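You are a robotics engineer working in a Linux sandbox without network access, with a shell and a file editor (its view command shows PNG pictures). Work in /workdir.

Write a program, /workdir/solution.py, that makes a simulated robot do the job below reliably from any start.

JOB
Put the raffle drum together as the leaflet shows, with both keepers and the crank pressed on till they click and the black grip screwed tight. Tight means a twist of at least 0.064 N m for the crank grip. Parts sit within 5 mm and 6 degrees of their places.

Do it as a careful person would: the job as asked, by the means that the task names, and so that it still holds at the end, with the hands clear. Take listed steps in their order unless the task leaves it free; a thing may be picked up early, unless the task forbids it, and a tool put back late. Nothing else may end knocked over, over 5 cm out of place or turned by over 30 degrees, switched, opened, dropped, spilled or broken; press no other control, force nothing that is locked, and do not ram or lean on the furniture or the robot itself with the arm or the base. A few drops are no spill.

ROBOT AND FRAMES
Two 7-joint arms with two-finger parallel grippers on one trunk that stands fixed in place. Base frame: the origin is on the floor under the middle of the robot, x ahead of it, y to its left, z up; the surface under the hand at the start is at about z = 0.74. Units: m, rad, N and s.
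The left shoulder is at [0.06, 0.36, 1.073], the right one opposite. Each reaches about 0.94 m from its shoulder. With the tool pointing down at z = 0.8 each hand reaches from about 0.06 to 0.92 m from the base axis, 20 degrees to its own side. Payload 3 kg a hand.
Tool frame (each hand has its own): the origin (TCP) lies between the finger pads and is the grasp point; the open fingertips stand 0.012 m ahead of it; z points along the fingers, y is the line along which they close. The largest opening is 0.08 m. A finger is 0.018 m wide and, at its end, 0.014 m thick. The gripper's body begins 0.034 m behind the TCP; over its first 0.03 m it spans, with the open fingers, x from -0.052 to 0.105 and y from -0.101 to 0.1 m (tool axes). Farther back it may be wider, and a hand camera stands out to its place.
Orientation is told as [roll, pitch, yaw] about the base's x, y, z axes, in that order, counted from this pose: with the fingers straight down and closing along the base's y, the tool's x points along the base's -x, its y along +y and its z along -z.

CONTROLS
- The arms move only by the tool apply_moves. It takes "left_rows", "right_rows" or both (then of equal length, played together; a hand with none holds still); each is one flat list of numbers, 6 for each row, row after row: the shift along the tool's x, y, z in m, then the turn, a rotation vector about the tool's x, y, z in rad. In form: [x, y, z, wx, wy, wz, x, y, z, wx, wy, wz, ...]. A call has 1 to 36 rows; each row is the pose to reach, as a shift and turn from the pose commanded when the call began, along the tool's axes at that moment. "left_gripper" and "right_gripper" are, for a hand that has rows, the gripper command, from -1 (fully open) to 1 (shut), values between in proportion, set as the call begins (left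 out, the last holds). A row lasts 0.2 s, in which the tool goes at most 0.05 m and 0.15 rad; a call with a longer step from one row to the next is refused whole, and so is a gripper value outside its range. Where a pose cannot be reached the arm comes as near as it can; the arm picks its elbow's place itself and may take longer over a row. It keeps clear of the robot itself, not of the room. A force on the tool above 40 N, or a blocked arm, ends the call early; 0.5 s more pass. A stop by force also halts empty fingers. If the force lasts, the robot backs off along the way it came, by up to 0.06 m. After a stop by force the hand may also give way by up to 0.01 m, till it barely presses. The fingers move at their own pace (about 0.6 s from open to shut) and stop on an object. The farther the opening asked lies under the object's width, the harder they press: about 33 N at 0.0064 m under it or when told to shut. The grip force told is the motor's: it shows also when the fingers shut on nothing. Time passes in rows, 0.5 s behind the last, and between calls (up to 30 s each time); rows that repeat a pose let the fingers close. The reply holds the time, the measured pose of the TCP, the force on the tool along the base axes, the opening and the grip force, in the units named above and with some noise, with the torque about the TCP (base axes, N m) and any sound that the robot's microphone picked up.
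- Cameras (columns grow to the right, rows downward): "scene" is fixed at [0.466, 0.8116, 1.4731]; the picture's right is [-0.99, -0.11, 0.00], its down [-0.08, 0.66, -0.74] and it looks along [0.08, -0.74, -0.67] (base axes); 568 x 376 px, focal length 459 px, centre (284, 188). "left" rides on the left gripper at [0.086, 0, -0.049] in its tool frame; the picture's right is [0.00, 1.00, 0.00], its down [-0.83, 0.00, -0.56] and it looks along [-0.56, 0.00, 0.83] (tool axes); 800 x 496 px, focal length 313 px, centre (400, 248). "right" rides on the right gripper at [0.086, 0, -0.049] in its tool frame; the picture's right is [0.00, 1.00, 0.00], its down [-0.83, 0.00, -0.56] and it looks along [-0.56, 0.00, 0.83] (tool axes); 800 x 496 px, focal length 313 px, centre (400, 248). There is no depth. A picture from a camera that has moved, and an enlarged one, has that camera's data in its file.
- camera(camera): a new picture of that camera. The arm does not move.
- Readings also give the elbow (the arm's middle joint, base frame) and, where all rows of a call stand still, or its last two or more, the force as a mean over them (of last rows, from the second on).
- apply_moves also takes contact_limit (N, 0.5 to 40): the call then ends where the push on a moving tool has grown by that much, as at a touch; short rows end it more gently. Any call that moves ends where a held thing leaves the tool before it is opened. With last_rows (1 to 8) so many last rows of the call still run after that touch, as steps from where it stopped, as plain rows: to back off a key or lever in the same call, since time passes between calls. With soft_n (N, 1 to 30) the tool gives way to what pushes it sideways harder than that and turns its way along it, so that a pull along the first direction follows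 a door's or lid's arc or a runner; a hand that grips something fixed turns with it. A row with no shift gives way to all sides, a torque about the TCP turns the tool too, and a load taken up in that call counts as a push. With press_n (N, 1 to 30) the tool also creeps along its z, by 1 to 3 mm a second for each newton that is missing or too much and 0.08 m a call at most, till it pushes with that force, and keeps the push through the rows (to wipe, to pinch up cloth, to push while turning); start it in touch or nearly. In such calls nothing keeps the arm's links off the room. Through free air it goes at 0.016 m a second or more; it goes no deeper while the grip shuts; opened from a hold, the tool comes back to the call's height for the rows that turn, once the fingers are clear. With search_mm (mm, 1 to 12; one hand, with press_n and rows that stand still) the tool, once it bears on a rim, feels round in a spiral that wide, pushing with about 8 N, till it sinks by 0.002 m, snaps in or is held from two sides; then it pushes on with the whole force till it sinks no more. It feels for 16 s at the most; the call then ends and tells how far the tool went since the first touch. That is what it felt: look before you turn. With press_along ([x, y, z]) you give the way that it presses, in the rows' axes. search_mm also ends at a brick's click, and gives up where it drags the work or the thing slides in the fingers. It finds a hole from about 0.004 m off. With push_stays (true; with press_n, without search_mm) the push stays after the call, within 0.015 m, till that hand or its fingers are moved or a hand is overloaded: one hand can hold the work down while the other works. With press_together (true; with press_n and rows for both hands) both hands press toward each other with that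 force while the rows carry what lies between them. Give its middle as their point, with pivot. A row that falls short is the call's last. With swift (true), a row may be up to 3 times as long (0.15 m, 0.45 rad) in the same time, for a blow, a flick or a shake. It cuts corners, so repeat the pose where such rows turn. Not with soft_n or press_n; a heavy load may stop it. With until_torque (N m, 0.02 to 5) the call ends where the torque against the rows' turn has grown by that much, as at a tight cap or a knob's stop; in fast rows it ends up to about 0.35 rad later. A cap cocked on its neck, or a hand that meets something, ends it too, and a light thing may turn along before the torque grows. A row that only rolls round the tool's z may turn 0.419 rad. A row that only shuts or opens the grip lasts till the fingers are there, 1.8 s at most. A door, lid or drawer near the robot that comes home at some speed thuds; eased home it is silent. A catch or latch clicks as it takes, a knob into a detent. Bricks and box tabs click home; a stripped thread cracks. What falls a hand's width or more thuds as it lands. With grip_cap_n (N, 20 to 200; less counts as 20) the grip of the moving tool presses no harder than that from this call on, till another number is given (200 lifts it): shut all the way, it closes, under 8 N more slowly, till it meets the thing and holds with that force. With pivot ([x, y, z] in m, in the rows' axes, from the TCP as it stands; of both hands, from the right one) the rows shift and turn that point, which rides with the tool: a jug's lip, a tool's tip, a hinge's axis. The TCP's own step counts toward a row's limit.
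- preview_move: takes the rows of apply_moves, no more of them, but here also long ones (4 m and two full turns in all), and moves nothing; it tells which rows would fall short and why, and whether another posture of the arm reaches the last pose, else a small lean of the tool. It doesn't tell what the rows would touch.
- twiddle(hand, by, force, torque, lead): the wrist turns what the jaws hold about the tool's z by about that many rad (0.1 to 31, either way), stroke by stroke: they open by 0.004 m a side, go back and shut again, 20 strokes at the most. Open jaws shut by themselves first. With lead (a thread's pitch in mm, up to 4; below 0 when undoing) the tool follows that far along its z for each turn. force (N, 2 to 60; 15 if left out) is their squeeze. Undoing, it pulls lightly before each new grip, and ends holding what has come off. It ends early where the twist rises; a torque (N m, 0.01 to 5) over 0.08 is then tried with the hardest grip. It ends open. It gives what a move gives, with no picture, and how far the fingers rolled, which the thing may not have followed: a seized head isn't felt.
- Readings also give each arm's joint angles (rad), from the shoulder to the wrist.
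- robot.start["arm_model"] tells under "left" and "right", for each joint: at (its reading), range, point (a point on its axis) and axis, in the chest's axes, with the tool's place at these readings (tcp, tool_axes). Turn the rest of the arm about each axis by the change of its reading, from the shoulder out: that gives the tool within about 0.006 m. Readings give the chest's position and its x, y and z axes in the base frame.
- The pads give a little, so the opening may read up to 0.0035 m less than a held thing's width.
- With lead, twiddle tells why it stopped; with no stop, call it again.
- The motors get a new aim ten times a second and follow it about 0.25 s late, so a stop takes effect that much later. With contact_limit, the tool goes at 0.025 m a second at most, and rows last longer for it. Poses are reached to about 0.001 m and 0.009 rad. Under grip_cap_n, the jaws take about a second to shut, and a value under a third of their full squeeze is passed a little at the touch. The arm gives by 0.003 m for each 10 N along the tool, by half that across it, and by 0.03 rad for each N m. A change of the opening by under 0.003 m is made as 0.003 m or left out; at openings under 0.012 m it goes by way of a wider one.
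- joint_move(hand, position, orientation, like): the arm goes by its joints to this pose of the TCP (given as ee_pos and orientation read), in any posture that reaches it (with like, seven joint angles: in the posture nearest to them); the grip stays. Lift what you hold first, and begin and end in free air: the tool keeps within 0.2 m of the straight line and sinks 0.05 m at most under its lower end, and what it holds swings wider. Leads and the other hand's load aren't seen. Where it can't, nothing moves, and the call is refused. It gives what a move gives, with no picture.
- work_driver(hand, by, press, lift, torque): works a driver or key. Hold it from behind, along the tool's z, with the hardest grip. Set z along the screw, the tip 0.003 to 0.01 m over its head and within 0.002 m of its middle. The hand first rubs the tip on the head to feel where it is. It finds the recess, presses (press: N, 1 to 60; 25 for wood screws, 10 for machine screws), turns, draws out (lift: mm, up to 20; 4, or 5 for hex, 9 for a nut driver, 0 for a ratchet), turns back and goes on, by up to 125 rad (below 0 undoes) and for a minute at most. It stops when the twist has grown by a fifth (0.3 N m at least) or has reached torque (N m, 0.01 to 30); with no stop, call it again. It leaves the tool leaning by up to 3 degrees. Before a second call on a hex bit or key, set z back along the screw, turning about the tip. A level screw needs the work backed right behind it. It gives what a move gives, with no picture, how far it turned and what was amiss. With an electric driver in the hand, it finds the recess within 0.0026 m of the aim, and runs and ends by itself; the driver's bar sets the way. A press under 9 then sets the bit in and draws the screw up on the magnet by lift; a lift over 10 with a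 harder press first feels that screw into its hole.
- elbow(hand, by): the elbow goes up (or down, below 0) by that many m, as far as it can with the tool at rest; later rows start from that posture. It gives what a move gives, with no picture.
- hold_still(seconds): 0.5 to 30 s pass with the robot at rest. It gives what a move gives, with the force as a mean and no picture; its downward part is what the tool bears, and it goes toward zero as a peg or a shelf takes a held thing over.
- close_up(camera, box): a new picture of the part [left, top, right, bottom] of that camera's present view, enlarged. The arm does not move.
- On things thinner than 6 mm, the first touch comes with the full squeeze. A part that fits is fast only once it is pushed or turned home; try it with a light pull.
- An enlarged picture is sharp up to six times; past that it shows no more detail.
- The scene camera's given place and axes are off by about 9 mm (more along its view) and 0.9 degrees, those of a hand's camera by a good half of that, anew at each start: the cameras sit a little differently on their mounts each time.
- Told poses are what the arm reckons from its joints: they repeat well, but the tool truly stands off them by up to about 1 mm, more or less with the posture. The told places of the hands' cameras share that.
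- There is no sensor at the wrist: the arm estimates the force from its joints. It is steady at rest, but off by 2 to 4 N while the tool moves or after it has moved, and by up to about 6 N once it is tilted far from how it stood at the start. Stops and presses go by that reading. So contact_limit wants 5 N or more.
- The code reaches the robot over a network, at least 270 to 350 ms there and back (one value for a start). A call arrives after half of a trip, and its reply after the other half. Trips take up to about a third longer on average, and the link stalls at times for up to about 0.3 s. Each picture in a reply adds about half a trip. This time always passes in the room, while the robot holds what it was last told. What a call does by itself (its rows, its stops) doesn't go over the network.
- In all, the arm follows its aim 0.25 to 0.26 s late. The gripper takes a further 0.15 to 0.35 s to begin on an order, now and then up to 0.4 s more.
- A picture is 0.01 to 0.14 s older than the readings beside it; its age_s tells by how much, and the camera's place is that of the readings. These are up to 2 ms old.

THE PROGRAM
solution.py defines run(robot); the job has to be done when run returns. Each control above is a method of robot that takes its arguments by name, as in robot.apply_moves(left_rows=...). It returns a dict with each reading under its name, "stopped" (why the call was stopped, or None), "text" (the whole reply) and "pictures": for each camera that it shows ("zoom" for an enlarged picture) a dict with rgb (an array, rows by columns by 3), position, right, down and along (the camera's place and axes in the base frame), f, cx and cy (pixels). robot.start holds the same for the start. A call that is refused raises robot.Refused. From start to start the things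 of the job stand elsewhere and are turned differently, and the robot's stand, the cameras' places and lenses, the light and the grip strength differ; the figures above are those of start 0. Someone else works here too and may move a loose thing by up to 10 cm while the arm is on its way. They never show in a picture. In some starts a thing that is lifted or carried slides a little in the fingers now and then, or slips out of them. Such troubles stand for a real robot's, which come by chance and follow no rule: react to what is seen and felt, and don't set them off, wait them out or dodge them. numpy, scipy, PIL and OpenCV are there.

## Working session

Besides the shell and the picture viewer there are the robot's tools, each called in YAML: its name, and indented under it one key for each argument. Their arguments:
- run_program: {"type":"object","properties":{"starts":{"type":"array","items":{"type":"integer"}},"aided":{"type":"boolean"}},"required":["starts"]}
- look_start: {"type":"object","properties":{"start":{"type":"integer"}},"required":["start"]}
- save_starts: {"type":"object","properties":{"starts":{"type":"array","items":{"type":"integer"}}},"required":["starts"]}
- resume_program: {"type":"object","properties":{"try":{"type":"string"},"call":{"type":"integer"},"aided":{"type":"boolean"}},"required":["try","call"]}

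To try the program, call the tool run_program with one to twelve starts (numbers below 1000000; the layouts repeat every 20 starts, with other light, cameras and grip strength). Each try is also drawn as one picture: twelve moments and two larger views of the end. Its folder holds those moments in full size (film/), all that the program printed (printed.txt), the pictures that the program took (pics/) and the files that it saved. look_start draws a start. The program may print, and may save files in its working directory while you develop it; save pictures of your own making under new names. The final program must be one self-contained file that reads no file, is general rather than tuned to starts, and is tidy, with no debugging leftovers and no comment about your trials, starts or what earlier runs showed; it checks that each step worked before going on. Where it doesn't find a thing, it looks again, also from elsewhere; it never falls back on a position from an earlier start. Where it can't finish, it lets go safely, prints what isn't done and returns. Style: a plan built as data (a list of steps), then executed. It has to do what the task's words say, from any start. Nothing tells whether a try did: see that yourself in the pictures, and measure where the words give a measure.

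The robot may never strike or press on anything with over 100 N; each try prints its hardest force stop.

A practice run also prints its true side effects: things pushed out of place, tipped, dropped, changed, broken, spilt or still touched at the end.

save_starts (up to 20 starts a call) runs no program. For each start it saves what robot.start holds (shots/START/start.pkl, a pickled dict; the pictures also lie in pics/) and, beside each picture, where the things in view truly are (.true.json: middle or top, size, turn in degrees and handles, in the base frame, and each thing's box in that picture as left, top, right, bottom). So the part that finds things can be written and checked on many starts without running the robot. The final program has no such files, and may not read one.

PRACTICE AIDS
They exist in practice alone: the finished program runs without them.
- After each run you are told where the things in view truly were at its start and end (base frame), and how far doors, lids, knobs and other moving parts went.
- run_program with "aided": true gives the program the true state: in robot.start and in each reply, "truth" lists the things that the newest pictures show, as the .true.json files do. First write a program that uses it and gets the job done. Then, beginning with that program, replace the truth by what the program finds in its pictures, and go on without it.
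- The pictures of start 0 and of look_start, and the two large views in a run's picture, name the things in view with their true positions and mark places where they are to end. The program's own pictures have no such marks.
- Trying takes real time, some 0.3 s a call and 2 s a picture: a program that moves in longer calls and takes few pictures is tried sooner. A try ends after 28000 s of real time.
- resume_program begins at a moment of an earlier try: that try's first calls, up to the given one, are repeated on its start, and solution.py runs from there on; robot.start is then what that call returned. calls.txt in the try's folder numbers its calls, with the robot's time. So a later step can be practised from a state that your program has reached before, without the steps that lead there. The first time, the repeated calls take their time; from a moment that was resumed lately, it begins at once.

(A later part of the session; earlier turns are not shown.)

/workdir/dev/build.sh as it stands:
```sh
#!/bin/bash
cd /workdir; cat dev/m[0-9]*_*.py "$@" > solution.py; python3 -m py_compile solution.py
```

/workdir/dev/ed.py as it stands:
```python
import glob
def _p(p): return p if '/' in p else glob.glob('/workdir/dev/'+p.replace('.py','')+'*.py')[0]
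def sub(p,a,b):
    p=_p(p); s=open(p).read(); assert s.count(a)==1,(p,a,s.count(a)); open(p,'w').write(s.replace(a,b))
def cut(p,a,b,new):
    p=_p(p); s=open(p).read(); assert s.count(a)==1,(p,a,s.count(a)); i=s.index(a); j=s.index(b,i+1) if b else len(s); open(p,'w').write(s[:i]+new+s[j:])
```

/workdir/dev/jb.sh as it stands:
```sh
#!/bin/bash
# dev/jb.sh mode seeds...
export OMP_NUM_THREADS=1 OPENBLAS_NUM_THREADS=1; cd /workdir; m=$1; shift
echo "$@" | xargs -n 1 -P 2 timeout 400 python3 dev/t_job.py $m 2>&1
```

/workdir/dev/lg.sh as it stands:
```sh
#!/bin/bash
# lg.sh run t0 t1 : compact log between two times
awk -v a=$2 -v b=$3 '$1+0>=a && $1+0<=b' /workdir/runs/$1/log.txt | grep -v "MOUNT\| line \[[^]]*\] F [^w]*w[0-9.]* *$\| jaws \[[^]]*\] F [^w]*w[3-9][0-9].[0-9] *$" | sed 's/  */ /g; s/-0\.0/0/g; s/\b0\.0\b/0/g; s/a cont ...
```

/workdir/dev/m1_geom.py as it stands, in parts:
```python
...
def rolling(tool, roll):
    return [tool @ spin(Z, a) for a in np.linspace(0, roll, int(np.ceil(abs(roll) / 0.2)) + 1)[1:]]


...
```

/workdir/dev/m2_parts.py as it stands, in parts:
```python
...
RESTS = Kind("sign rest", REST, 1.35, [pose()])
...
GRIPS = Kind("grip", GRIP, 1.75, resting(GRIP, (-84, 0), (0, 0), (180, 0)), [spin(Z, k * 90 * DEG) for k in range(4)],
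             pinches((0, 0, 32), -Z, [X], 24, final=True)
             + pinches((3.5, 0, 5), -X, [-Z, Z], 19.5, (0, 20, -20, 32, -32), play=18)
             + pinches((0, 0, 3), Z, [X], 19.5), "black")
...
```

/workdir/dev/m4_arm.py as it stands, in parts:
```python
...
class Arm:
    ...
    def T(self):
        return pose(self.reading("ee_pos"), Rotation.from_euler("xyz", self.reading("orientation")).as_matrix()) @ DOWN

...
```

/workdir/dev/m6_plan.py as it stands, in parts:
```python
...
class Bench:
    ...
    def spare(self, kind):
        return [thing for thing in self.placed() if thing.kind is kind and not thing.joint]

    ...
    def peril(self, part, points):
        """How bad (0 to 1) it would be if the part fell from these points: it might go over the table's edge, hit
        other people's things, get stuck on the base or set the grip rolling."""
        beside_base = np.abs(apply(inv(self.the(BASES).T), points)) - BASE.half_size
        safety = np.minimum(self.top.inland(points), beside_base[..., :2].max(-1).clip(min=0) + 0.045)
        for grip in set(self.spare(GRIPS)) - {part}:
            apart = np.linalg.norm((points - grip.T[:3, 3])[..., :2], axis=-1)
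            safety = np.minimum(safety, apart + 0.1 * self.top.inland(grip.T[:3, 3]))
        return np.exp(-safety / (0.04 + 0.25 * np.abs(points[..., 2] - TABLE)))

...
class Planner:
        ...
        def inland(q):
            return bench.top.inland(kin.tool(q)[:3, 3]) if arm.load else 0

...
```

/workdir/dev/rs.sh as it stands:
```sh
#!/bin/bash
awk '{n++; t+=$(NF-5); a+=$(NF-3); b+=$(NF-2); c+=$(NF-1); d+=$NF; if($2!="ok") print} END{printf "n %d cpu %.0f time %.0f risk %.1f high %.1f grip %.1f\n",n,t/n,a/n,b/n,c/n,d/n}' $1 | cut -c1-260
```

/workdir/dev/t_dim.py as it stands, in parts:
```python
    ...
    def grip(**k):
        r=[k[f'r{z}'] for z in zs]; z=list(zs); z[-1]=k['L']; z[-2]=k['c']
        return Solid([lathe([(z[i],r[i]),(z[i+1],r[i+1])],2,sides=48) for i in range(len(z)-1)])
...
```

```bash
cd /workdir && W=130 dev/lg.sh 035_start209 0 2000 | grep -v "sight [lbpd]\|on_a_seat" | head -60
```

```text
 583.0 SURVEY
 588.6 cal left [-1.4 2.7 -12.3 | -0.2 0 -0.6]
 605.9 cal right [-2.4 1.4 4.8 | -0.3 0.6 0.4]
 618.6 roll [710.0, -488.0, -67.0, -608.0, -541.0, -151.0]
 618.6 sight sign [1, 3, 5, 7] 0.89/0.66 [-0.4 -0.1 -0.3 | -0.3 -0.3 -0.1] seat[-0.9 0 -1.1 | -0.9 -0.4 0.2]
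 618.6 sight sign rest [0, 2, 4, 6] 0.75/0.91 [-0.8 4.1 -0.4 | 0 0 7.3] 
 618.6 sight crank [0, 2, 4, 6] 0.92/1.00 [0.3 0 0 | 0 0 0.1] 
 618.6 sight grip [0, 2, 4, 6] 0.90/1.00 [0 0.1 0.2 | 0.1 0 0] 
 618.6 sight keeper [1, 3, 5, 7] 0.81/1.00 [0.5 0 0 | 0.6 0 -0.2] seat[1.2 -0.6 -0.1 | 0.6 1.2 -0.3]
 618.6 sight keeper [0, 2, 4, 6] 0.78/0.60 [0 0.3 0.4 | 0 0 0] 
 628.4 . r jaws [-0.3 -0.3 0.2 | -0.1 0.1 -0.2] F [0.8, 0, -0.6] w0.0 
 635.4 sight keeper [8] 0.98/0.70 [2.2 0.2 -1.6 | 0 0 -2.4] 
 641.5 . r touch [0.4 0.2 0 | -0.2 0 0.1] F [0.8, 0.3, -0.7] w0.0 
 641.5 sight keeper [9] 0.93/0.28 [-0.3 0.7 -0.3 | 0 0 -0.1] 
 641.5 sight keeper [8, 9] 0.93/0.70 [0.2 -0.6 0.2 | 0 0 0.3] 
 643.4 . r touch [0.3 0.2 0 | -0.3 0 -0.1] F [0.7, 0.3, -0.6] w0.0 
 645.2 . r touch [0.1 0.2 -18.5 | -0.1 0 -0.1] F [0.6, -0.4, 0] w0.0 stopped in row 5 (right hand): the force on the tool changed 
 652.5 . r touch [-1.0 1.4 -3.0 | -0.1 -0.1 0] F [-2.8, 2.7, 5.0] w0.0 
 653.6 . r jaws [-1.0 1.3 -3.0 | -0.1 -0.1 0] F [-2.4, 2.1, 5.2] w0.0 
 656.0 SURVEY
 688.0 roll [771.0, -478.0, -45.0, -618.0, -497.0, -208.0]
 688.0 sight sign [11, 13, 15, 17] 0.90/0.67 [0 0.2 0.2 | 0.4 0 0] seat[-1.0 0.2 -0.8 | -0.5 -0.4 0.2]
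 688.0 sight sign rest [10, 12, 14, 16] 0.63/1.00 [-0.8 0.3 -0.4 | 0 0 0] 
 688.0 sight crank [10, 12, 14, 16] 0.92/1.00 [-0.1 0.1 0 | 0 0 -0.2] 
 688.0 sight grip [10, 12, 14, 16] 0.90/1.00 [0.1 -0.2 -0.1 | 0.1 0 0] 
 688.0 sight keeper [11, 13, 15, 17] 0.84/1.00 [0.1 -0.2 -0.2 | -0.3 0.1 -0.1] seat[1.3 -0.8 -0.2 | 0.3 1.3 -0.4]
 688.0 search keeper [0.416, 0.027, 0.74] True
 720.1 examine keeper [18, 19, 20, 21] ([0.417, 0.026, 0.759], [0, 0, -1.0])
 720.1 BRING keeper keeper
 720.1 PICK keeper right g[10] c2.1 at[0.417, 0.026, 0.759]
 720.1 TAKE keeper right g[10] c2.1 at[0.417, 0.026, 0.759]
 746.8 sight keeper [22] 0.73/1.00 [1.6 2.0 2.0 | 0 0 -0.3] 
 752.9 . r touch [0.2 0.1 -0.4 | -0.1 0 -0.1] F [0.5, 0, -1.7] w32.0 
 752.9 sight keeper [23] 0.98/1.00 [0.1 -1.0 0.5 | 0 0 0.1] 
 752.9 sight keeper [22, 23] 0.80/1.00 [-0.1 0.3 0 | 0 0 -0.1] 
 754.7 . r touch [0 -0.5 -0.4 | -0.1 -0.1 -0.2] F [1.3, -1.1, 0.2] w32.0 
 756.3 . r jaws [0 -0.5 -0.4 | -0.1 -0.1 -0.2] F [0, 0.2, -1.8] w17.2 
 758.2 HAND_OVER keeper left g[0] c4.2 at[0.46, -0.12, 0.96]
 765.2 load keeper 24 0.94 0.94 [-0.3 0 0 | -0.1 0 -0.1] vs grasp [-0.3 0 0.4 | -0.1 0 -0.1] 
 767.0 TAKE keeper left g[0] c4.2 at[0.46, -0.12, 0.96]
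 775.8 sight keeper [25] 1.00/0.86 [0.6 1.8 1.4 | -0.4 1.3 0] 
 782.1 . l touch [0.1 -0.1 -0.2 | 0 -0.2 0.1] F [0.4, -3.3, 5.4] w49.9 
 782.1 sight keeper [26] 1.00/0.86 [0.1 -0.1 0.3 | 0.3 0 -0.1] 
 782.1 sight keeper [25, 26] 1.00/0.86 [0.1 0 0.1 | 0 0.2 0] 
 784.0 . l touch [0.2 -0.2 -0.1 | 0.1 -0.1 -0.1] F [0.6, -3.1, 5.0] w49.9 
 794.2 SEAT keeper left g[0] c0.7 at[0.487, 0.193, 0.882]
 803.9 load keeper 27 0.79 0.79 [0 -0.2 0 | 0 0 0.3] vs grasp [-0.6 -0.2 0 | 0 0 0.3] 
 803.9 height 62.0
 808.4 . l touch [-0.2 0.5 -0.4 | 0.1 0.2 0.2] F [0.5, 0.2, 0.4] w35.5 
 808.4 load keeper 28 0.87 0.87 [0 0 0 | 0 0 0.2] vs grasp [-0.6 -0.2 0 | 0 0 0.5] 
 808.4 height 19.9
 811.4 . l touch [0.3 -0.5 0.2 | 0.1 0.1 -0.2] F [0.1, 0.9, 0] w35.5 
 815.5 . l touch [0.1 0.1 -4.1 | 0.2 0.2 0.2] F [0.4, 0.8, -0.5] w35.5 stopped in row 11 (left hand): the force on the tool change
 815.5 height 1.1
 815.5 PRESS_HOME left [-0. -0. -1.] 0
 821.9 . l line [-1.4 0.2 -7.8 | -0.1 -0.5 0] F [-2.6, -0.7, 17.7] w35.5 ['heard: snap'] 
 827.1 sight keeper [29] 0.96/1.00 [0.9 0.1 -0.7 | 0.3 0 -0.1] seat[0.9 0.1 -0.7 | 0.3 0 -0.1]
 827.1 PRINT The raffle drum is put together.
 827.1 END real 242 cpu 41 views 30
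```

```bash
cd /workdir && export OMP_NUM_THREADS=1 OPENBLAS_NUM_THREADS=1 && cat > /tmp/e.py <<'E'
exec(open('dev/ed.py').read())
sub('m6','''        for grip in set(self.spare(GRIPS)) - {part}:
            apart = np.linalg.norm((points - grip.T[:3, 3])[..., :2], axis=-1)
            safety = np.minimum(safety, apart + 0.1 * self.top.inland(grip.T[:3, 3]))
''','''        for light in set(self.spare(GRIPS) + self.spare(RESTS)) - {part}:
            apart = np.linalg.norm((points - light.T[:3, 3])[..., :2], axis=-1)
            safety = np.minimum(safety, apart + 0.1 * self.top.inland(light.T[:3, 3]) + 0.02 * (light.kind is RESTS))
''')
sub('m6','get stuck on the base or set the grip rolling.','get stuck on the base or knock something light away.')
E
python /tmp/e.py; dev/jb.sh plain $(seq 0 19) > /tmp/j2.txt; dev/rs.sh /tmp/j2.txt; dev/build.sh dev/z_dev.py
```

```text
15 rough P| P| S| D| K| K| make put:c C| G| !no move the right arm! 45s R 106.3 30.1 7.2 5.0
n 20 cpu 30 time 83 risk 22.7 high 4.8 grip 4.8
```

run_program:
  starts: [240,241,244,245,246,249,250,251,253,255,256,258]

```text
start 240: the program ran to its end; ended at 906 s after 439 calls; force stops 0; side effects: none; picture: runs/036_start240/film.png
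truly, at the start (base frame, m): raffle base middle [0.691, 0.147, 0.753], turned -84.0 degrees; forked post middle [0.702, -0.063, 0.746], turned -2.0 degrees; forked post middle [0.704, -0.141, 0.746], turned 4.0 degrees; ticket drum middle [0.76, 0.396, 0.795], turned -171.0 degrees; raffle sign middle [0.552, 0.244, 0.768], turned -79.0 degrees; brass keeper middle [0.488, 0.117, 0.748], turned -15.0 degrees; brass keeper middle [0.49, 0.349, 0.748], turned 8.0 degrees; drum crank middle [0.539, 0.004, 0.75], turned 87.0 degrees; crank grip middle [0.487, 0.04, 0.752], turned 25.0 degrees; sign rest middle [0.552, 0.244, 0.747], turned -79.0 degrees; number card middle [0.506, 0.601, 0.754], turned -92.0 degrees; number card middle [0.588, 0.601, 0.754], turned -89.0 degrees; card rest middle [0.629, 0.635, 0.746], turned -90.0 degrees; number card middle [0.506, 0.669, 0.754], turned -90.0 degrees; heading card middle [0.695, 0.635, 0.754], turned -89.0 degrees; number card middle [0.588, 0.669, 0.754], turned -88.0 degrees
truly, at the end (base frame, m): raffle base middle [0.691, 0.147, 0.753], turned -84.0 degrees; forked post middle [0.691, 0.239, 0.818], turned 96.0 degrees; forked post middle [0.711, 0.056, 0.818], turned 96.0 degrees; ticket drum middle [0.702, 0.139, 0.866], turned -174.0 degrees; raffle sign middle [0.633, 0.14, 0.78], turned -84.0 degrees; brass keeper middle [0.691, 0.239, 0.887], turned -84.0 degrees; brass keeper middle [0.741, 0.253, 0.774], turned 1.0 degrees; drum crank middle [0.539, 0.004, 0.75], turned 87.0 degrees; crank grip middle [0.487, 0.04, 0.752], turned 25.0 degrees; number card middle [0.506, 0.601, 0.754], turned -92.0 degrees; number card middle [0.506, 0.669, 0.754], turned -90.0 degrees; number card middle [0.588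, 0.601, 0.754], turned -89.0 degrees; sign rest middle [0.551, 0.344, 0.747], turned -79.0 degrees
Setback while trying to stand both posts in the base: the post slipped out of the fingers.
Setback while trying to press both keepers on till they click: the keeper slipped out of the fingers.
Setback while trying to press both keepers on till they click: found no way to get at the place of the keeper.
Setback while trying to press both keepers on till they click: the keeper isn't where it was.
Setback while trying to press both keepers on till they click: found no way to get at the place of the keeper.
Setback while trying to press both keepers on till they click: found no way to get at the place of the keeper.
Setback while trying to press both keepers on till they click: found no way to get at the place of the keeper.
Not done: press both keepers on till they click; see which side of the drum the hatch is on; press the crank on till it clicks; start the grip on the crank's stud; screw the grip tight; let the crank hang down; check the drum with the hands clear.

start 241: the program ran to its end; ended at 983 s after 478 calls; force stops 0; side effects: none; picture: runs/036_start241/film.png
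truly, at the start (base frame, m): raffle base middle [0.518, 0.022, 0.753], turned -90.0 degrees; forked post middle [0.576, -0.153, 0.746], turned 2.0 degrees; forked post middle [0.675, -0.262, 0.746], turned 6.0 degrees; ticket drum middle [0.546, 0.296, 0.795], turned 177.0 degrees; raffle sign middle [0.364, -0.052, 0.768], turned -78.0 degrees; brass keeper middle [0.388, 0.351, 0.748], turned -74.0 degrees; brass keeper middle [0.405, 0.166, 0.748], turned 127.0 degrees; crank grip middle [0.534, -0.241, 0.752], turned -127.0 degrees; number card middle [0.488, 0.501, 0.754], turned -89.0 degrees; leaflet middle [0.841, 0.03, 0.873], turned -94.0 degrees; number card middle [0.406, 0.501, 0.754], turned -92.0 degrees; sign rest middle [0.364, -0.052, 0.747], turned -78.0 degrees; heading card middle [0.595, 0.535, 0.754], turned -89.0 degrees; card rest middle [0.529, 0.535, 0.746], turned -90.0 degrees; number card middle [0.488, 0.569, 0.754], turned -88.0 degrees
truly, at the end (base frame, m): raffle base middle [0.518, 0.023, 0.753], turned -90.0 degrees; forked post middle [0.528, -0.07, 0.818], turned -90.0 degrees; forked post middle [0.529, 0.115, 0.818], turned -90.0 degrees; ticket drum middle [0.529, 0.013, 0.866], turned 0.0 degrees; raffle sign middle [0.46, 0.022, 0.78], turned -90.0 degrees; brass keeper middle [0.528, -0.07, 0.887], turned -90.0 degrees; brass keeper middle [0.529, 0.115, 0.887], turned 89.0 degrees; drum crank middle [0.529, -0.092, 0.839], turned 1.0 degrees; crank grip middle [0.529, -0.111, 0.811], turned 0.0 degrees; number card middle [0.406, 0.501, 0.754], turned -92.0 degrees; number card middle [0.406, 0.569, 0.754], turned -90.0 degrees; number card middle [0.488, 0.501, 0.754], turned -89.0 degrees; number card middle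 [0.488, 0.569, 0.754], turned -88.0 degrees; card rest middle [0.529, 0.535, 0.746], turned -90.0 degrees; heading card middle [0.595, 0.535, 0.754], turned -89.0 degrees
The raffle drum is put together.

start 244: the program ran to its end; ended at 1181 s after 575 calls; force stops 0; side effects: none; picture: runs/036_start244/film.png
truly, at the start (base frame, m): raffle base middle [0.719, 0.033, 0.753], turned -41.0 degrees; forked post middle [0.739, -0.152, 0.746], turned -3.0 degrees; forked post middle [0.753, -0.233, 0.746], turned 7.0 degrees; ticket drum middle [0.731, 0.306, 0.795], turned -150.0 degrees; raffle sign middle [0.524, 0.086, 0.768], turned -118.0 degrees; brass keeper middle [0.51, 0.254, 0.748], turned 131.0 degrees; brass keeper middle [0.533, 0.199, 0.748], turned 59.0 degrees; drum crank middle [0.587, -0.215, 0.75], turned 100.0 degrees; crank grip middle [0.53, -0.171, 0.752], turned -58.0 degrees; sign rest middle [0.524, 0.086, 0.747], turned -118.0 degrees; number card middle [0.638, 0.501, 0.754], turned -89.0 degrees; number card middle [0.556, 0.501, 0.754], turned -92.0 degrees; card rest middle [0.679, 0.535, 0.746], turned -90.0 degrees; heading card middle [0.745, 0.535, 0.754], turned -89.0 degrees; number card middle [0.638, 0.569, 0.754], turned -88.0 degrees; number card middle [0.556, 0.569, 0.754], turned -90.0 degrees
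truly, at the end (base frame, m): raffle base middle [0.69, 0.033, 0.753], turned -76.0 degrees; forked post middle [0.678, 0.125, 0.818], turned -76.0 degrees; forked post middle [0.722, -0.054, 0.818], turned 104.0 degrees; ticket drum middle [0.702, 0.026, 0.866], turned -167.0 degrees; raffle sign middle [0.633, 0.019, 0.78], turned -76.0 degrees; brass keeper middle [0.722, -0.054, 0.887], turned -77.0 degrees; brass keeper middle [0.678, 0.125, 0.887], turned 104.0 degrees; drum crank middle [0.726, -0.076, 0.839], turned -167.0 degrees; crank grip middle [0.731, -0.095, 0.811], turned 14.0 degrees; number card middle [0.556, 0.501, 0.754], turned -92.0 degrees; number card middle [0.556, 0.569, 0.754], turned -90.0 degrees
Setback while trying to stand both posts in the base: the right arm was stopped: stopped in row 5 (right hand): the held thing left the tool; the commanded pose is now the measured one.
Setback while trying to find the parts: the post slipped out of the fingers.
The raffle drum is put together.

start 245: the program ran to its end; ended at 1247 s after 648 calls; force stops 0; side effects: none; picture: runs/036_start245/film.png
truly, at the start (base frame, m): raffle base middle [0.58, -0.018, 0.753], turned 3.0 degrees; forked post middle [0.595, -0.195, 0.746], turned 13.0 degrees; forked post middle [0.639, -0.292, 0.746], turned -5.0 degrees; ticket drum middle [0.631, 0.237, 0.795], turned -157.0 degrees; raffle sign middle [0.399, 0.037, 0.768], turned -95.0 degrees; brass keeper middle [0.37, 0.317, 0.748], turned -32.0 degrees; brass keeper middle [0.389, 0.184, 0.748], turned 130.0 degrees; drum crank middle [0.438, -0.164, 0.75], turned 146.0 degrees; crank grip middle [0.453, -0.242, 0.752], turned -156.0 degrees; sign rest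 middle [0.399, 0.037, 0.747], turned -95.0 degrees; number card middle [0.488, 0.451, 0.754], turned -89.0 degrees; number card middle [0.406, 0.451, 0.754], turned -92.0 degrees; leaflet middle [0.877, 0.054, 0.873], turned -89.0 degrees
truly, at the end (base frame, m): raffle base middle [0.539, -0.006, 0.753], turned 60.0 degrees; forked post middle [0.484, -0.08, 0.818], turned -120.0 degrees; forked post middle [0.578, 0.079, 0.818], turned -120.0 degrees; ticket drum middle [0.535, 0.006, 0.866], turned 150.0 degrees; raffle sign middle [0.59, -0.035, 0.78], turned 60.0 degrees; brass keeper middle [0.578, 0.079, 0.887], turned 60.0 degrees; brass keeper middle [0.484, -0.08, 0.887], turned -121.0 degrees; drum crank middle [0.588, 0.097, 0.839], turned 151.0 degrees; crank grip middle [0.597, 0.113, 0.811], turned 150.0 degrees; number card middle [0.406, 0.519, 0.754], turned -90.0 degrees; number card middle [0.406, 0.451, 0.754], turned -92.0 degrees; number card middle [0.488, 0.519, 0.754], turned -88.0 degrees; number card middle [0.488, 0.451, 0.754], turned -89.0 degrees; card rest middle [0.529, 0.485, 0.746], turned -90.0 degrees; heading card middle [0.595, 0.485, 0.754], turned -89.0 degrees
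Setback while trying to press both keepers on till they click: the keeper doesn't go in.
The raffle drum is put together.

start 246: the program ran to its end; ended at 1202 s after 585 calls; force stops 0; side effects: none; picture: runs/036_start246/film.png
truly, at the start (base frame, m): raffle base middle [0.708, 0.035, 0.753], turned -4.0 degrees; forked post middle [0.68, -0.197, 0.746], turned 0.0 degrees; forked post middle [0.811, -0.298, 0.746], turned -11.0 degrees; ticket drum middle [0.645, 0.242, 0.795], turned -180.0 degrees; raffle sign middle [0.541, -0.063, 0.768], turned -88.0 degrees; brass keeper middle [0.673, 0.371, 0.748], turned -81.0 degrees; brass keeper middle [0.531, 0.1, 0.748], turned -7.0 degrees; drum crank middle [0.54, -0.227, 0.75], turned -115.0 degrees; crank grip middle [0.635, -0.318, 0.752], turned -108.0 degrees; number card middle [0.556, 0.451, 0.754], turned -92.0 degrees; number card middle [0.638, 0.451, 0.754], turned -89.0 degrees; sign rest middle [0.541, -0.063, 0.747], turned -88.0 degrees; card rest middle [0.679, 0.485, 0.746], turned -90.0 degrees; number card middle [0.556, 0.519, 0.754], turned -90.0 degrees; number card middle [0.638, 0.519, 0.754], turned -88.0 degrees; heading card middle [0.745, 0.485, 0.754], turned -89.0 degrees
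truly, at the end (base frame, m): raffle base middle [0.697, 0.058, 0.753], turned -76.0 degrees; forked post middle [0.685, 0.15, 0.818], turned -76.0 degrees; forked post middle [0.729, -0.029, 0.818], turned -76.0 degrees; ticket drum middle [0.708, 0.053, 0.866], turned 16.0 degrees; raffle sign middle [0.641, 0.043, 0.78], turned 104.0 degrees; brass keeper middle [0.729, -0.029, 0.887], turned 104.0 degrees; brass keeper middle [0.685, 0.15, 0.887], turned -76.0 degrees; drum crank middle [0.734, -0.049, 0.839], turned 24.0 degrees; crank grip middle [0.738, -0.068, 0.811], turned 14.0 degrees; number card middle [0.556, 0.519, 0.754], turned -90.0 degrees; number card middle [0.556, 0.451, 0.754], turned -92.0 degrees
Setback while trying to press the crank on till it clicks: the crank isn't where it was.
The raffle drum is put together.

start 249: the program ran to its end; ended at 1218 s after 629 calls; force stops 0; side effects: none; picture: runs/036_start249/film.png
truly, at the start (base frame, m): raffle base middle [0.511, 0.103, 0.753], turned -70.0 degrees; forked post middle [0.56, -0.097, 0.746], turned -11.0 degrees; forked post middle [0.459, -0.2, 0.746], turned -2.0 degrees; ticket drum middle [0.536, 0.34, 0.795], turned 179.0 degrees; raffle sign middle [0.355, 0.107, 0.768], turned -87.0 degrees; brass keeper middle [0.398, 0.385, 0.748], turned -2.0 degrees; brass keeper middle [0.368, 0.249, 0.748], turned 166.0 degrees; drum crank middle [0.337, -0.044, 0.75], turned -179.0 degrees; crank grip middle [0.309, -0.144, 0.752], turned 116.0 degrees; leaflet middle [0.779, 0.015, 0.873], turned -97.0 degrees; sign rest middle [0.355, 0.107, 0.747], turned -87.0 degrees
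truly, at the end (base frame, m): raffle base middle [0.502, 0.1, 0.753], turned -82.0 degrees; forked post middle [0.525, 0.011, 0.818], turned -82.0 degrees; forked post middle [0.498, 0.193, 0.818], turned 99.0 degrees; ticket drum middle [0.512, 0.094, 0.866], turned -173.0 degrees; raffle sign middle [0.444, 0.091, 0.78], turned -82.0 degrees; brass keeper middle [0.498, 0.193, 0.887], turned -82.0 degrees; brass keeper middle [0.525, 0.011, 0.887], turned -82.0 degrees; drum crank middle [0.528, -0.01, 0.839], turned -174.0 degrees; crank grip middle [0.53, -0.029, 0.811], turned 8.0 degrees; number card middle [0.356, 0.551, 0.754], turned -92.0 degrees; number card middle [0.438, 0.551, 0.754], turned -89.0 degrees; number card middle [0.356, 0.619, 0.754], turned -90.0 degrees; number card middle [0.438, 0.619, 0.754], turned -88.0 degrees; card rest middle [0.479, 0.585, 0.746], turned -90.0 degrees; heading card middle [0.545, 0.585, 0.754], turned -89.0 degrees
Setback while trying to lay the drum in the forks: the drum slipped out of the fingers.
Setback while trying to press both keepers on till they click: the keeper doesn't go in.
The raffle drum is put together.

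start 250: the program ran to its end; ended at 1105 s after 532 calls; force stops 0; side effects: none; picture: runs/036_start250/film.png
truly, at the start (base frame, m): raffle base middle [0.625, -0.046, 0.753], turned -82.0 degrees; forked post middle [0.681, -0.248, 0.746], turned -15.0 degrees; forked post middle [0.676, -0.349, 0.746], turned 7.0 degrees; ticket drum middle [0.638, 0.201, 0.795], turned -173.0 degrees; raffle sign middle [0.487, 0.024, 0.768], turned -80.0 degrees; brass keeper middle [0.472, 0.215, 0.748], turned 63.0 degrees; brass keeper middle [0.561, 0.313, 0.748], turned 65.0 degrees; drum crank middle [0.476, -0.274, 0.75], turned 41.0 degrees; crank grip middle [0.487, -0.369, 0.752], turned -103.0 degrees; sign rest middle [0.487, 0.024, 0.747], turned -80.0 degrees; number card middle [0.538, 0.401, 0.754], turned -89.0 degrees; heading card middle [0.645, 0.435, 0.754], turned -89.0 degrees; card rest middle [0.579, 0.435, 0.746], turned -90.0 degrees; number card middle [0.456, 0.401, 0.754], turned -92.0 degrees; number card middle [0.538, 0.469, 0.754], turned -88.0 degrees; leaflet middle [0.901, -0.084, 0.873], turned -95.0 degrees
truly, at the end (base frame, m): raffle base middle [0.626, -0.046, 0.753], turned -82.0 degrees; forked post middle [0.623, 0.046, 0.818], turned 98.0 degrees; forked post middle [0.648, -0.137, 0.818], turned 98.0 degrees; ticket drum middle [0.636, -0.054, 0.866], turned -175.0 degrees; raffle sign middle [0.568, -0.054, 0.78], turned -82.0 degrees; brass keeper middle [0.648, -0.137, 0.887], turned 98.0 degrees; brass keeper middle [0.623, 0.046, 0.887], turned -83.0 degrees; drum crank middle [0.651, -0.158, 0.839], turned -177.0 degrees; crank grip middle [0.653, -0.177, 0.811], turned 8.0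 degrees; number card middle [0.456, 0.469, 0.754], turned -90.0 degrees; number card middle [0.456, 0.401, 0.754], turned -92.0 degrees; number card middle [0.538, 0.469, 0.754], turned -88.0 degrees; number card middle [0.538, 0.401, 0.754], turned -89.0 degrees; card rest middle [0.579, 0.435, 0.746], turned -90.0 degrees
Setback while trying to press the crank on till it clicks: the crank isn't where it was.
The raffle drum is put together.

start 251: the program ran to its end; ended at 1354 s after 648 calls; force stops 0; side effects: none; picture: runs/036_start251/film.png
truly, at the start (base frame, m): raffle base middle [0.613, 0.057, 0.753], turned -93.0 degrees; forked post middle [0.662, -0.129, 0.746], turned 9.0 degrees; forked post middle [0.705, -0.263, 0.746], turned -2.0 degrees; ticket drum middle [0.643, 0.301, 0.795], turned -173.0 degrees; raffle sign middle [0.467, 0.104, 0.768], turned -74.0 degrees; brass keeper middle [0.57, 0.418, 0.748], turned 95.0 degrees; brass keeper middle [0.485, 0.203, 0.748], turned -119.0 degrees; drum crank middle [0.767, 0.036, 0.75], turned 57.0 degrees; crank grip middle [0.505, -0.222, 0.752], turned -75.0 degrees; sign rest middle [0.467, 0.104, 0.747], turned -74.0 degrees; number card middle [0.588, 0.501, 0.754], turned -89.0 degrees
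truly, at the end (base frame, m): raffle base middle [0.614, 0.059, 0.753], turned -93.0 degrees; forked post middle [0.629, 0.15, 0.818], turned 87.0 degrees; forked post middle [0.619, -0.034, 0.818], turned 87.0 degrees; ticket drum middle [0.623, 0.05, 0.866], turned 176.0 degrees; raffle sign middle [0.556, 0.062, 0.78], turned -93.0 degrees; brass keeper middle [0.619, -0.034, 0.887], turned 86.0 degrees; brass keeper middle [0.629, 0.15, 0.887], turned -93.0 degrees; drum crank middle [0.617, -0.054, 0.839], turned 174.0 degrees; crank grip middle [0.616, -0.073, 0.811], turned 177.0 degrees; number card middle [0.506, 0.501, 0.754], turned -92.0 degrees; number card middle [0.506, 0.569, 0.754], turned -90.0 degrees; number card middle [0.588, 0.501, 0.754], turned -89.0 degrees; number card middle [0.588, 0.569, 0.754], turned -88.0 degrees
Setback while trying to stand both posts in the base: the fingers met something on the way to the post.
Setback while trying to start the grip on the crank's stud: the grip slipped out of the fingers.
Setback while trying to start the grip on the crank's stud: the grip slipped out of the fingers.
The raffle drum is put together.

start 253: the program ran to its end; ended at 1005 s after 481 calls; force stops 0; side effects: none; picture: runs/036_start253/film.png
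truly, at the start (base frame, m): raffle base middle [0.571, 0.062, 0.753], turned -92.0 degrees; forked post middle [0.598, -0.12, 0.746], turned -11.0 degrees; forked post middle [0.632, -0.224, 0.746], turned 16.0 degrees; ticket drum middle [0.603, 0.28, 0.795], turned -174.0 degrees; raffle sign middle [0.435, 0.075, 0.768], turned -67.0 degrees; brass keeper middle [0.727, 0.057, 0.748], turned -54.0 degrees; brass keeper middle [0.426, 0.353, 0.748], turned 43.0 degrees; drum crank middle [0.423, -0.08, 0.75], turned -62.0 degrees; crank grip middle [0.5, -0.247, 0.752], turned -151.0 degrees; sign rest middle [0.435, 0.075, 0.747], turned -67.0 degrees; number card middle [0.538, 0.501, 0.754], turned -89.0 degrees; number card middle [0.456, 0.501, 0.754], turned -92.0 degrees
truly, at the end (base frame, m): raffle base middle [0.571, 0.062, 0.753], turned -92.0 degrees; forked post middle [0.584, 0.154, 0.818], turned -92.0 degrees; forked post middle [0.579, -0.03, 0.818], turned 89.0 degrees; ticket drum middle [0.581, 0.054, 0.866], turned 176.0 degrees; raffle sign middle [0.514, 0.064, 0.78], turned -92.0 degrees; brass keeper middle [0.584, 0.154, 0.887], turned 88.0 degrees; brass keeper middle [0.579, -0.03, 0.887], turned -91.0 degrees; drum crank middle [0.578, -0.051, 0.839], turned 175.0 degrees; crank grip middle [0.578, -0.07, 0.811], turned 178.0 degrees; number card middle [0.456, 0.501, 0.754], turned -92.0 degrees; number card middle [0.456, 0.569, 0.754], turned -90.0 degrees; number card middle [0.538, 0.501, 0.754], turned -89.0 degrees; number card middle [0.538, 0.569, 0.754], turned -88.0 degrees; card rest middle [0.579, 0.535, 0.746], turned -90.0 degrees
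The raffle drum is put together.

start 255: the program ran to its end; ended at 1248 s after 591 calls; force stops 0; side effects: none; picture: runs/036_start255/film.png
truly, at the start (base frame, m): raffle base middle [0.679, 0.019, 0.753], turned 165.0 degrees; forked post middle [0.74, -0.147, 0.746], turned -2.0 degrees; forked post middle [0.778, -0.281, 0.746], turned 19.0 degrees; ticket drum middle [0.619, 0.261, 0.795], turned 168.0 degrees; raffle sign middle [0.484, -0.08, 0.768], turned -109.0 degrees; brass keeper middle [0.452, 0.04, 0.748], turned -141.0 degrees; brass keeper middle [0.442, 0.198, 0.748], turned -97.0 degrees; drum crank middle [0.617, -0.299, 0.75], turned 39.0 degrees; crank grip middle [0.555, -0.161, 0.752], turned -153.0 degrees; number card middle [0.588, 0.451, 0.754], turned -89.0 degrees; sign rest middle [0.484, -0.08, 0.747], turned -109.0 degrees; number card middle [0.506, 0.451, 0.754], turned -92.0 degrees; card rest middle [0.629, 0.485, 0.746], turned -90.0 degrees; heading card middle [0.695, 0.485, 0.754], turned -89.0 degrees; number card middle [0.588, 0.519, 0.754], turned -88.0 degrees; number card middle [0.506, 0.519, 0.754], turned -90.0 degrees
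truly, at the end (base frame, m): raffle base middle [0.692, 0.039, 0.753], turned 142.0 degrees; forked post middle [0.614, 0.089, 0.818], turned 142.0 degrees; forked post middle [0.758, -0.026, 0.818], turned 141.0 degrees; ticket drum middle [0.68, 0.036, 0.866], turned 51.0 degrees; raffle sign middle [0.728, 0.085, 0.78], turned -38.0 degrees; brass keeper middle [0.614, 0.089, 0.887], turned -38.0 degrees; brass keeper middle [0.758, -0.026, 0.887], turned 141.0 degrees; drum crank middle [0.598, 0.102, 0.839], turned 50.0 degrees; crank grip middle [0.583, 0.114, 0.811], turned -128.0 degrees; number card middle [0.506, 0.519, 0.754], turned -90.0 degrees; number card middle [0.506, 0.451, 0.754], turned -92.0 degrees; number card middle [0.588, 0.519, 0.754], turned -88.0 degrees; number card middle [0.588, 0.451, 0.754], turned -89.0 degrees
Setback while trying to screw the grip tight: found no way to move the right arm.
The raffle drum is put together.

start 256: the program ran to its end; ended at 1067 s after 520 calls; force stops 0; side effects: none; picture: runs/036_start256/film.png
truly, at the start (base frame, m): raffle base middle [0.557, -0.015, 0.753], turned -65.0 degrees; forked post middle [0.533, -0.207, 0.746], turned 1.0 degrees; forked post middle [0.578, -0.31, 0.746], turned 10.0 degrees; ticket drum middle [0.451, 0.221, 0.795], turned 179.0 degrees; raffle sign middle [0.36, -0.052, 0.768], turned -93.0 degrees; brass keeper middle [0.384, 0.341, 0.748], turned -170.0 degrees; brass keeper middle [0.385, 0.062, 0.748], turned -119.0 degrees; drum crank middle [0.374, -0.235, 0.75], turned -17.0 degrees; crank grip middle [0.374, -0.151, 0.752], turned -167.0 degrees; sign rest middle [0.36, -0.052, 0.747], turned -93.0 degrees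; leaflet middle [0.816, -0.013, 0.873], turned -95.0 degrees
truly, at the end (base frame, m): raffle base middle [0.546, -0.019, 0.753], turned -78.0 degrees; forked post middle [0.575, -0.107, 0.818], turned -78.0 degrees; forked post middle [0.537, 0.074, 0.818], turned 102.0 degrees; ticket drum middle [0.557, -0.024, 0.866], turned -168.0 degrees; raffle sign middle [0.49, -0.031, 0.78], turned -78.0 degrees; brass keeper middle [0.537, 0.074, 0.887], turned -78.0 degrees; brass keeper middle [0.575, -0.107, 0.887], turned -78.0 degrees; drum crank middle [0.579, -0.127, 0.839], turned -169.0 degrees; crank grip middle [0.582, -0.145, 0.811], turned 13.0 degrees; number card middle [0.356, 0.519, 0.754], turned -90.0 degrees; number card middle [0.356, 0.451, 0.754], turned -92.0 degrees; number card middle [0.438, 0.519, 0.754], turned -88.0 degrees; number card middle [0.438, 0.451, 0.754], turned -89.0 degrees; card rest middle [0.479, 0.485, 0.746], turned -90.0 degrees; heading card middle [0.545, 0.485, 0.754], turned -89.0 degrees
Setback while trying to set the sign in its slot: the sign slipped out of the fingers.
The raffle drum is put together.

start 258: the program ran to its end; ended at 1323 s after 610 calls; force stops 0; side effects: none; picture: runs/036_start258/film.png
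truly, at the start (base frame, m): raffle base middle [0.506, 0.145, 0.753], turned -87.0 degrees; forked post middle [0.523, -0.042, 0.746], turned 11.0 degrees; forked post middle [0.612, -0.161, 0.746], turned 7.0 degrees; ticket drum middle [0.579, 0.385, 0.795], turned -169.0 degrees; raffle sign middle [0.369, 0.14, 0.768], turned -86.0 degrees; brass keeper middle [0.377, 0.374, 0.748], turned 172.0 degrees; brass keeper middle [0.675, 0.188, 0.748], turned -19.0 degrees; drum crank middle [0.423, -0.139, 0.75], turned -110.0 degrees; crank grip middle [0.367, 0.01, 0.752], turned -148.0 degrees; leaflet middle [0.854, 0.025, 0.873], turned -94.0 degrees; sign rest middle [0.369, 0.14, 0.747], turned -86.0 degrees; number card middle [0.488, 0.601, 0.754], turned -89.0 degrees; number card middle [0.406, 0.601, 0.754], turned -92.0 degrees; card rest middle [0.529, 0.635, 0.746], turned -90.0 degrees; heading card middle [0.595, 0.635, 0.754], turned -89.0 degrees; number card middle [0.488, 0.669, 0.754], turned -88.0 degrees
truly, at the end (base frame, m): raffle base middle [0.506, 0.145, 0.753], turned -87.0 degrees; forked post middle [0.521, 0.054, 0.818], turned -87.0 degrees; forked post middle [0.511, 0.237, 0.818], turned 93.0 degrees; ticket drum middle [0.516, 0.137, 0.866], turned 4.0 degrees; raffle sign middle [0.448, 0.143, 0.78], turned -87.0 degrees; brass keeper middle [0.511, 0.238, 0.887], turned -87.0 degrees; brass keeper middle [0.521, 0.054, 0.887], turned -87.0 degrees; drum crank middle [0.522, 0.033, 0.839], turned 5.0 degrees; crank grip middle [0.524, 0.013, 0.811], turned 3.0 degrees; number card middle [0.406, 0.601, 0.754], turned -92.0 degrees; number card middle [0.488, 0.601, 0.754], turned -89.0 degrees; number card middle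 [0.406, 0.669, 0.754], turned -90.0 degrees; number card middle [0.488, 0.669, 0.754], turned -88.0 degrees; card rest middle [0.529, 0.635, 0.746], turned -90.0 degrees
Setback while trying to press the crank on till it clicks: the crank isn't where it was.
Setback while trying to press the crank on till it clicks: the crank slipped out of the fingers.
Setback while trying to press the crank on till it clicks: the crank was held amiss and has been put down.
The raffle drum is put together.
```

```bash
cd /workdir && ls && ls runs | tail -15 && wc -l dev/m*.py && cat dev/build.sh && cat dev/lg.sh && cat dev/bf.sh
```

```text
__pycache__
dev
pics
runs
shots
solution.py
start0
tab.py
033_start239
034_start209
035_start209
036_start240
036_start241
036_start244
036_start245
036_start246
036_start249
036_start250
036_start251
036_start253
036_start255
036_start256
036_start258
   224 dev/m1_geom.py
   229 dev/m2_parts.py
   197 dev/m3_vision.py
   222 dev/m4_arm.py
   232 dev/m5_find.py
   548 dev/m6_plan.py
   161 dev/m7_sight.py
   473 dev/m8_job.py
    47 dev/m9_main.py
    12 dev/mont.py
  2345 total
#!/bin/bash
cd /workdir; cat dev/m[0-9]*_*.py "$@" > solution.py; python3 -m py_compile solution.py
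#!/bin/bash
# lg.sh run t0 t1 : compact log between two times
awk -v a=$2 -v b=$3 '$1+0>=a && $1+0<=b' /workdir/runs/$1/log.txt | grep -v "MOUNT\| line \[[^]]*\] F [^w]*w[0-9.]* *$\| jaws \[[^]]*\] F [^w]*w[3-9][0-9].[0-9] *$" | sed 's/  */ /g; s/-0\.0/0/g; s/\b0\.0\b/0/g; s/a contact[^[]*/STOP/' | cut -c1-${W:-150}
#!/bin/bash
# bf.sh run pattern n : n log lines before the first match
grep -v "MOUNT\| line \[[^]]*\] F [^w]*w[0-9.]* *$" /workdir/runs/$1/log.txt | grep -m1 -B$3 "$2" | sed 's/  */ /g; s/-0\.0/0/g; s/\b0\.0\b/0/g; s/stopped in row.*changed.*/STOP/; s/Setback while trying to//' | cut -c1-${W:-130}
```

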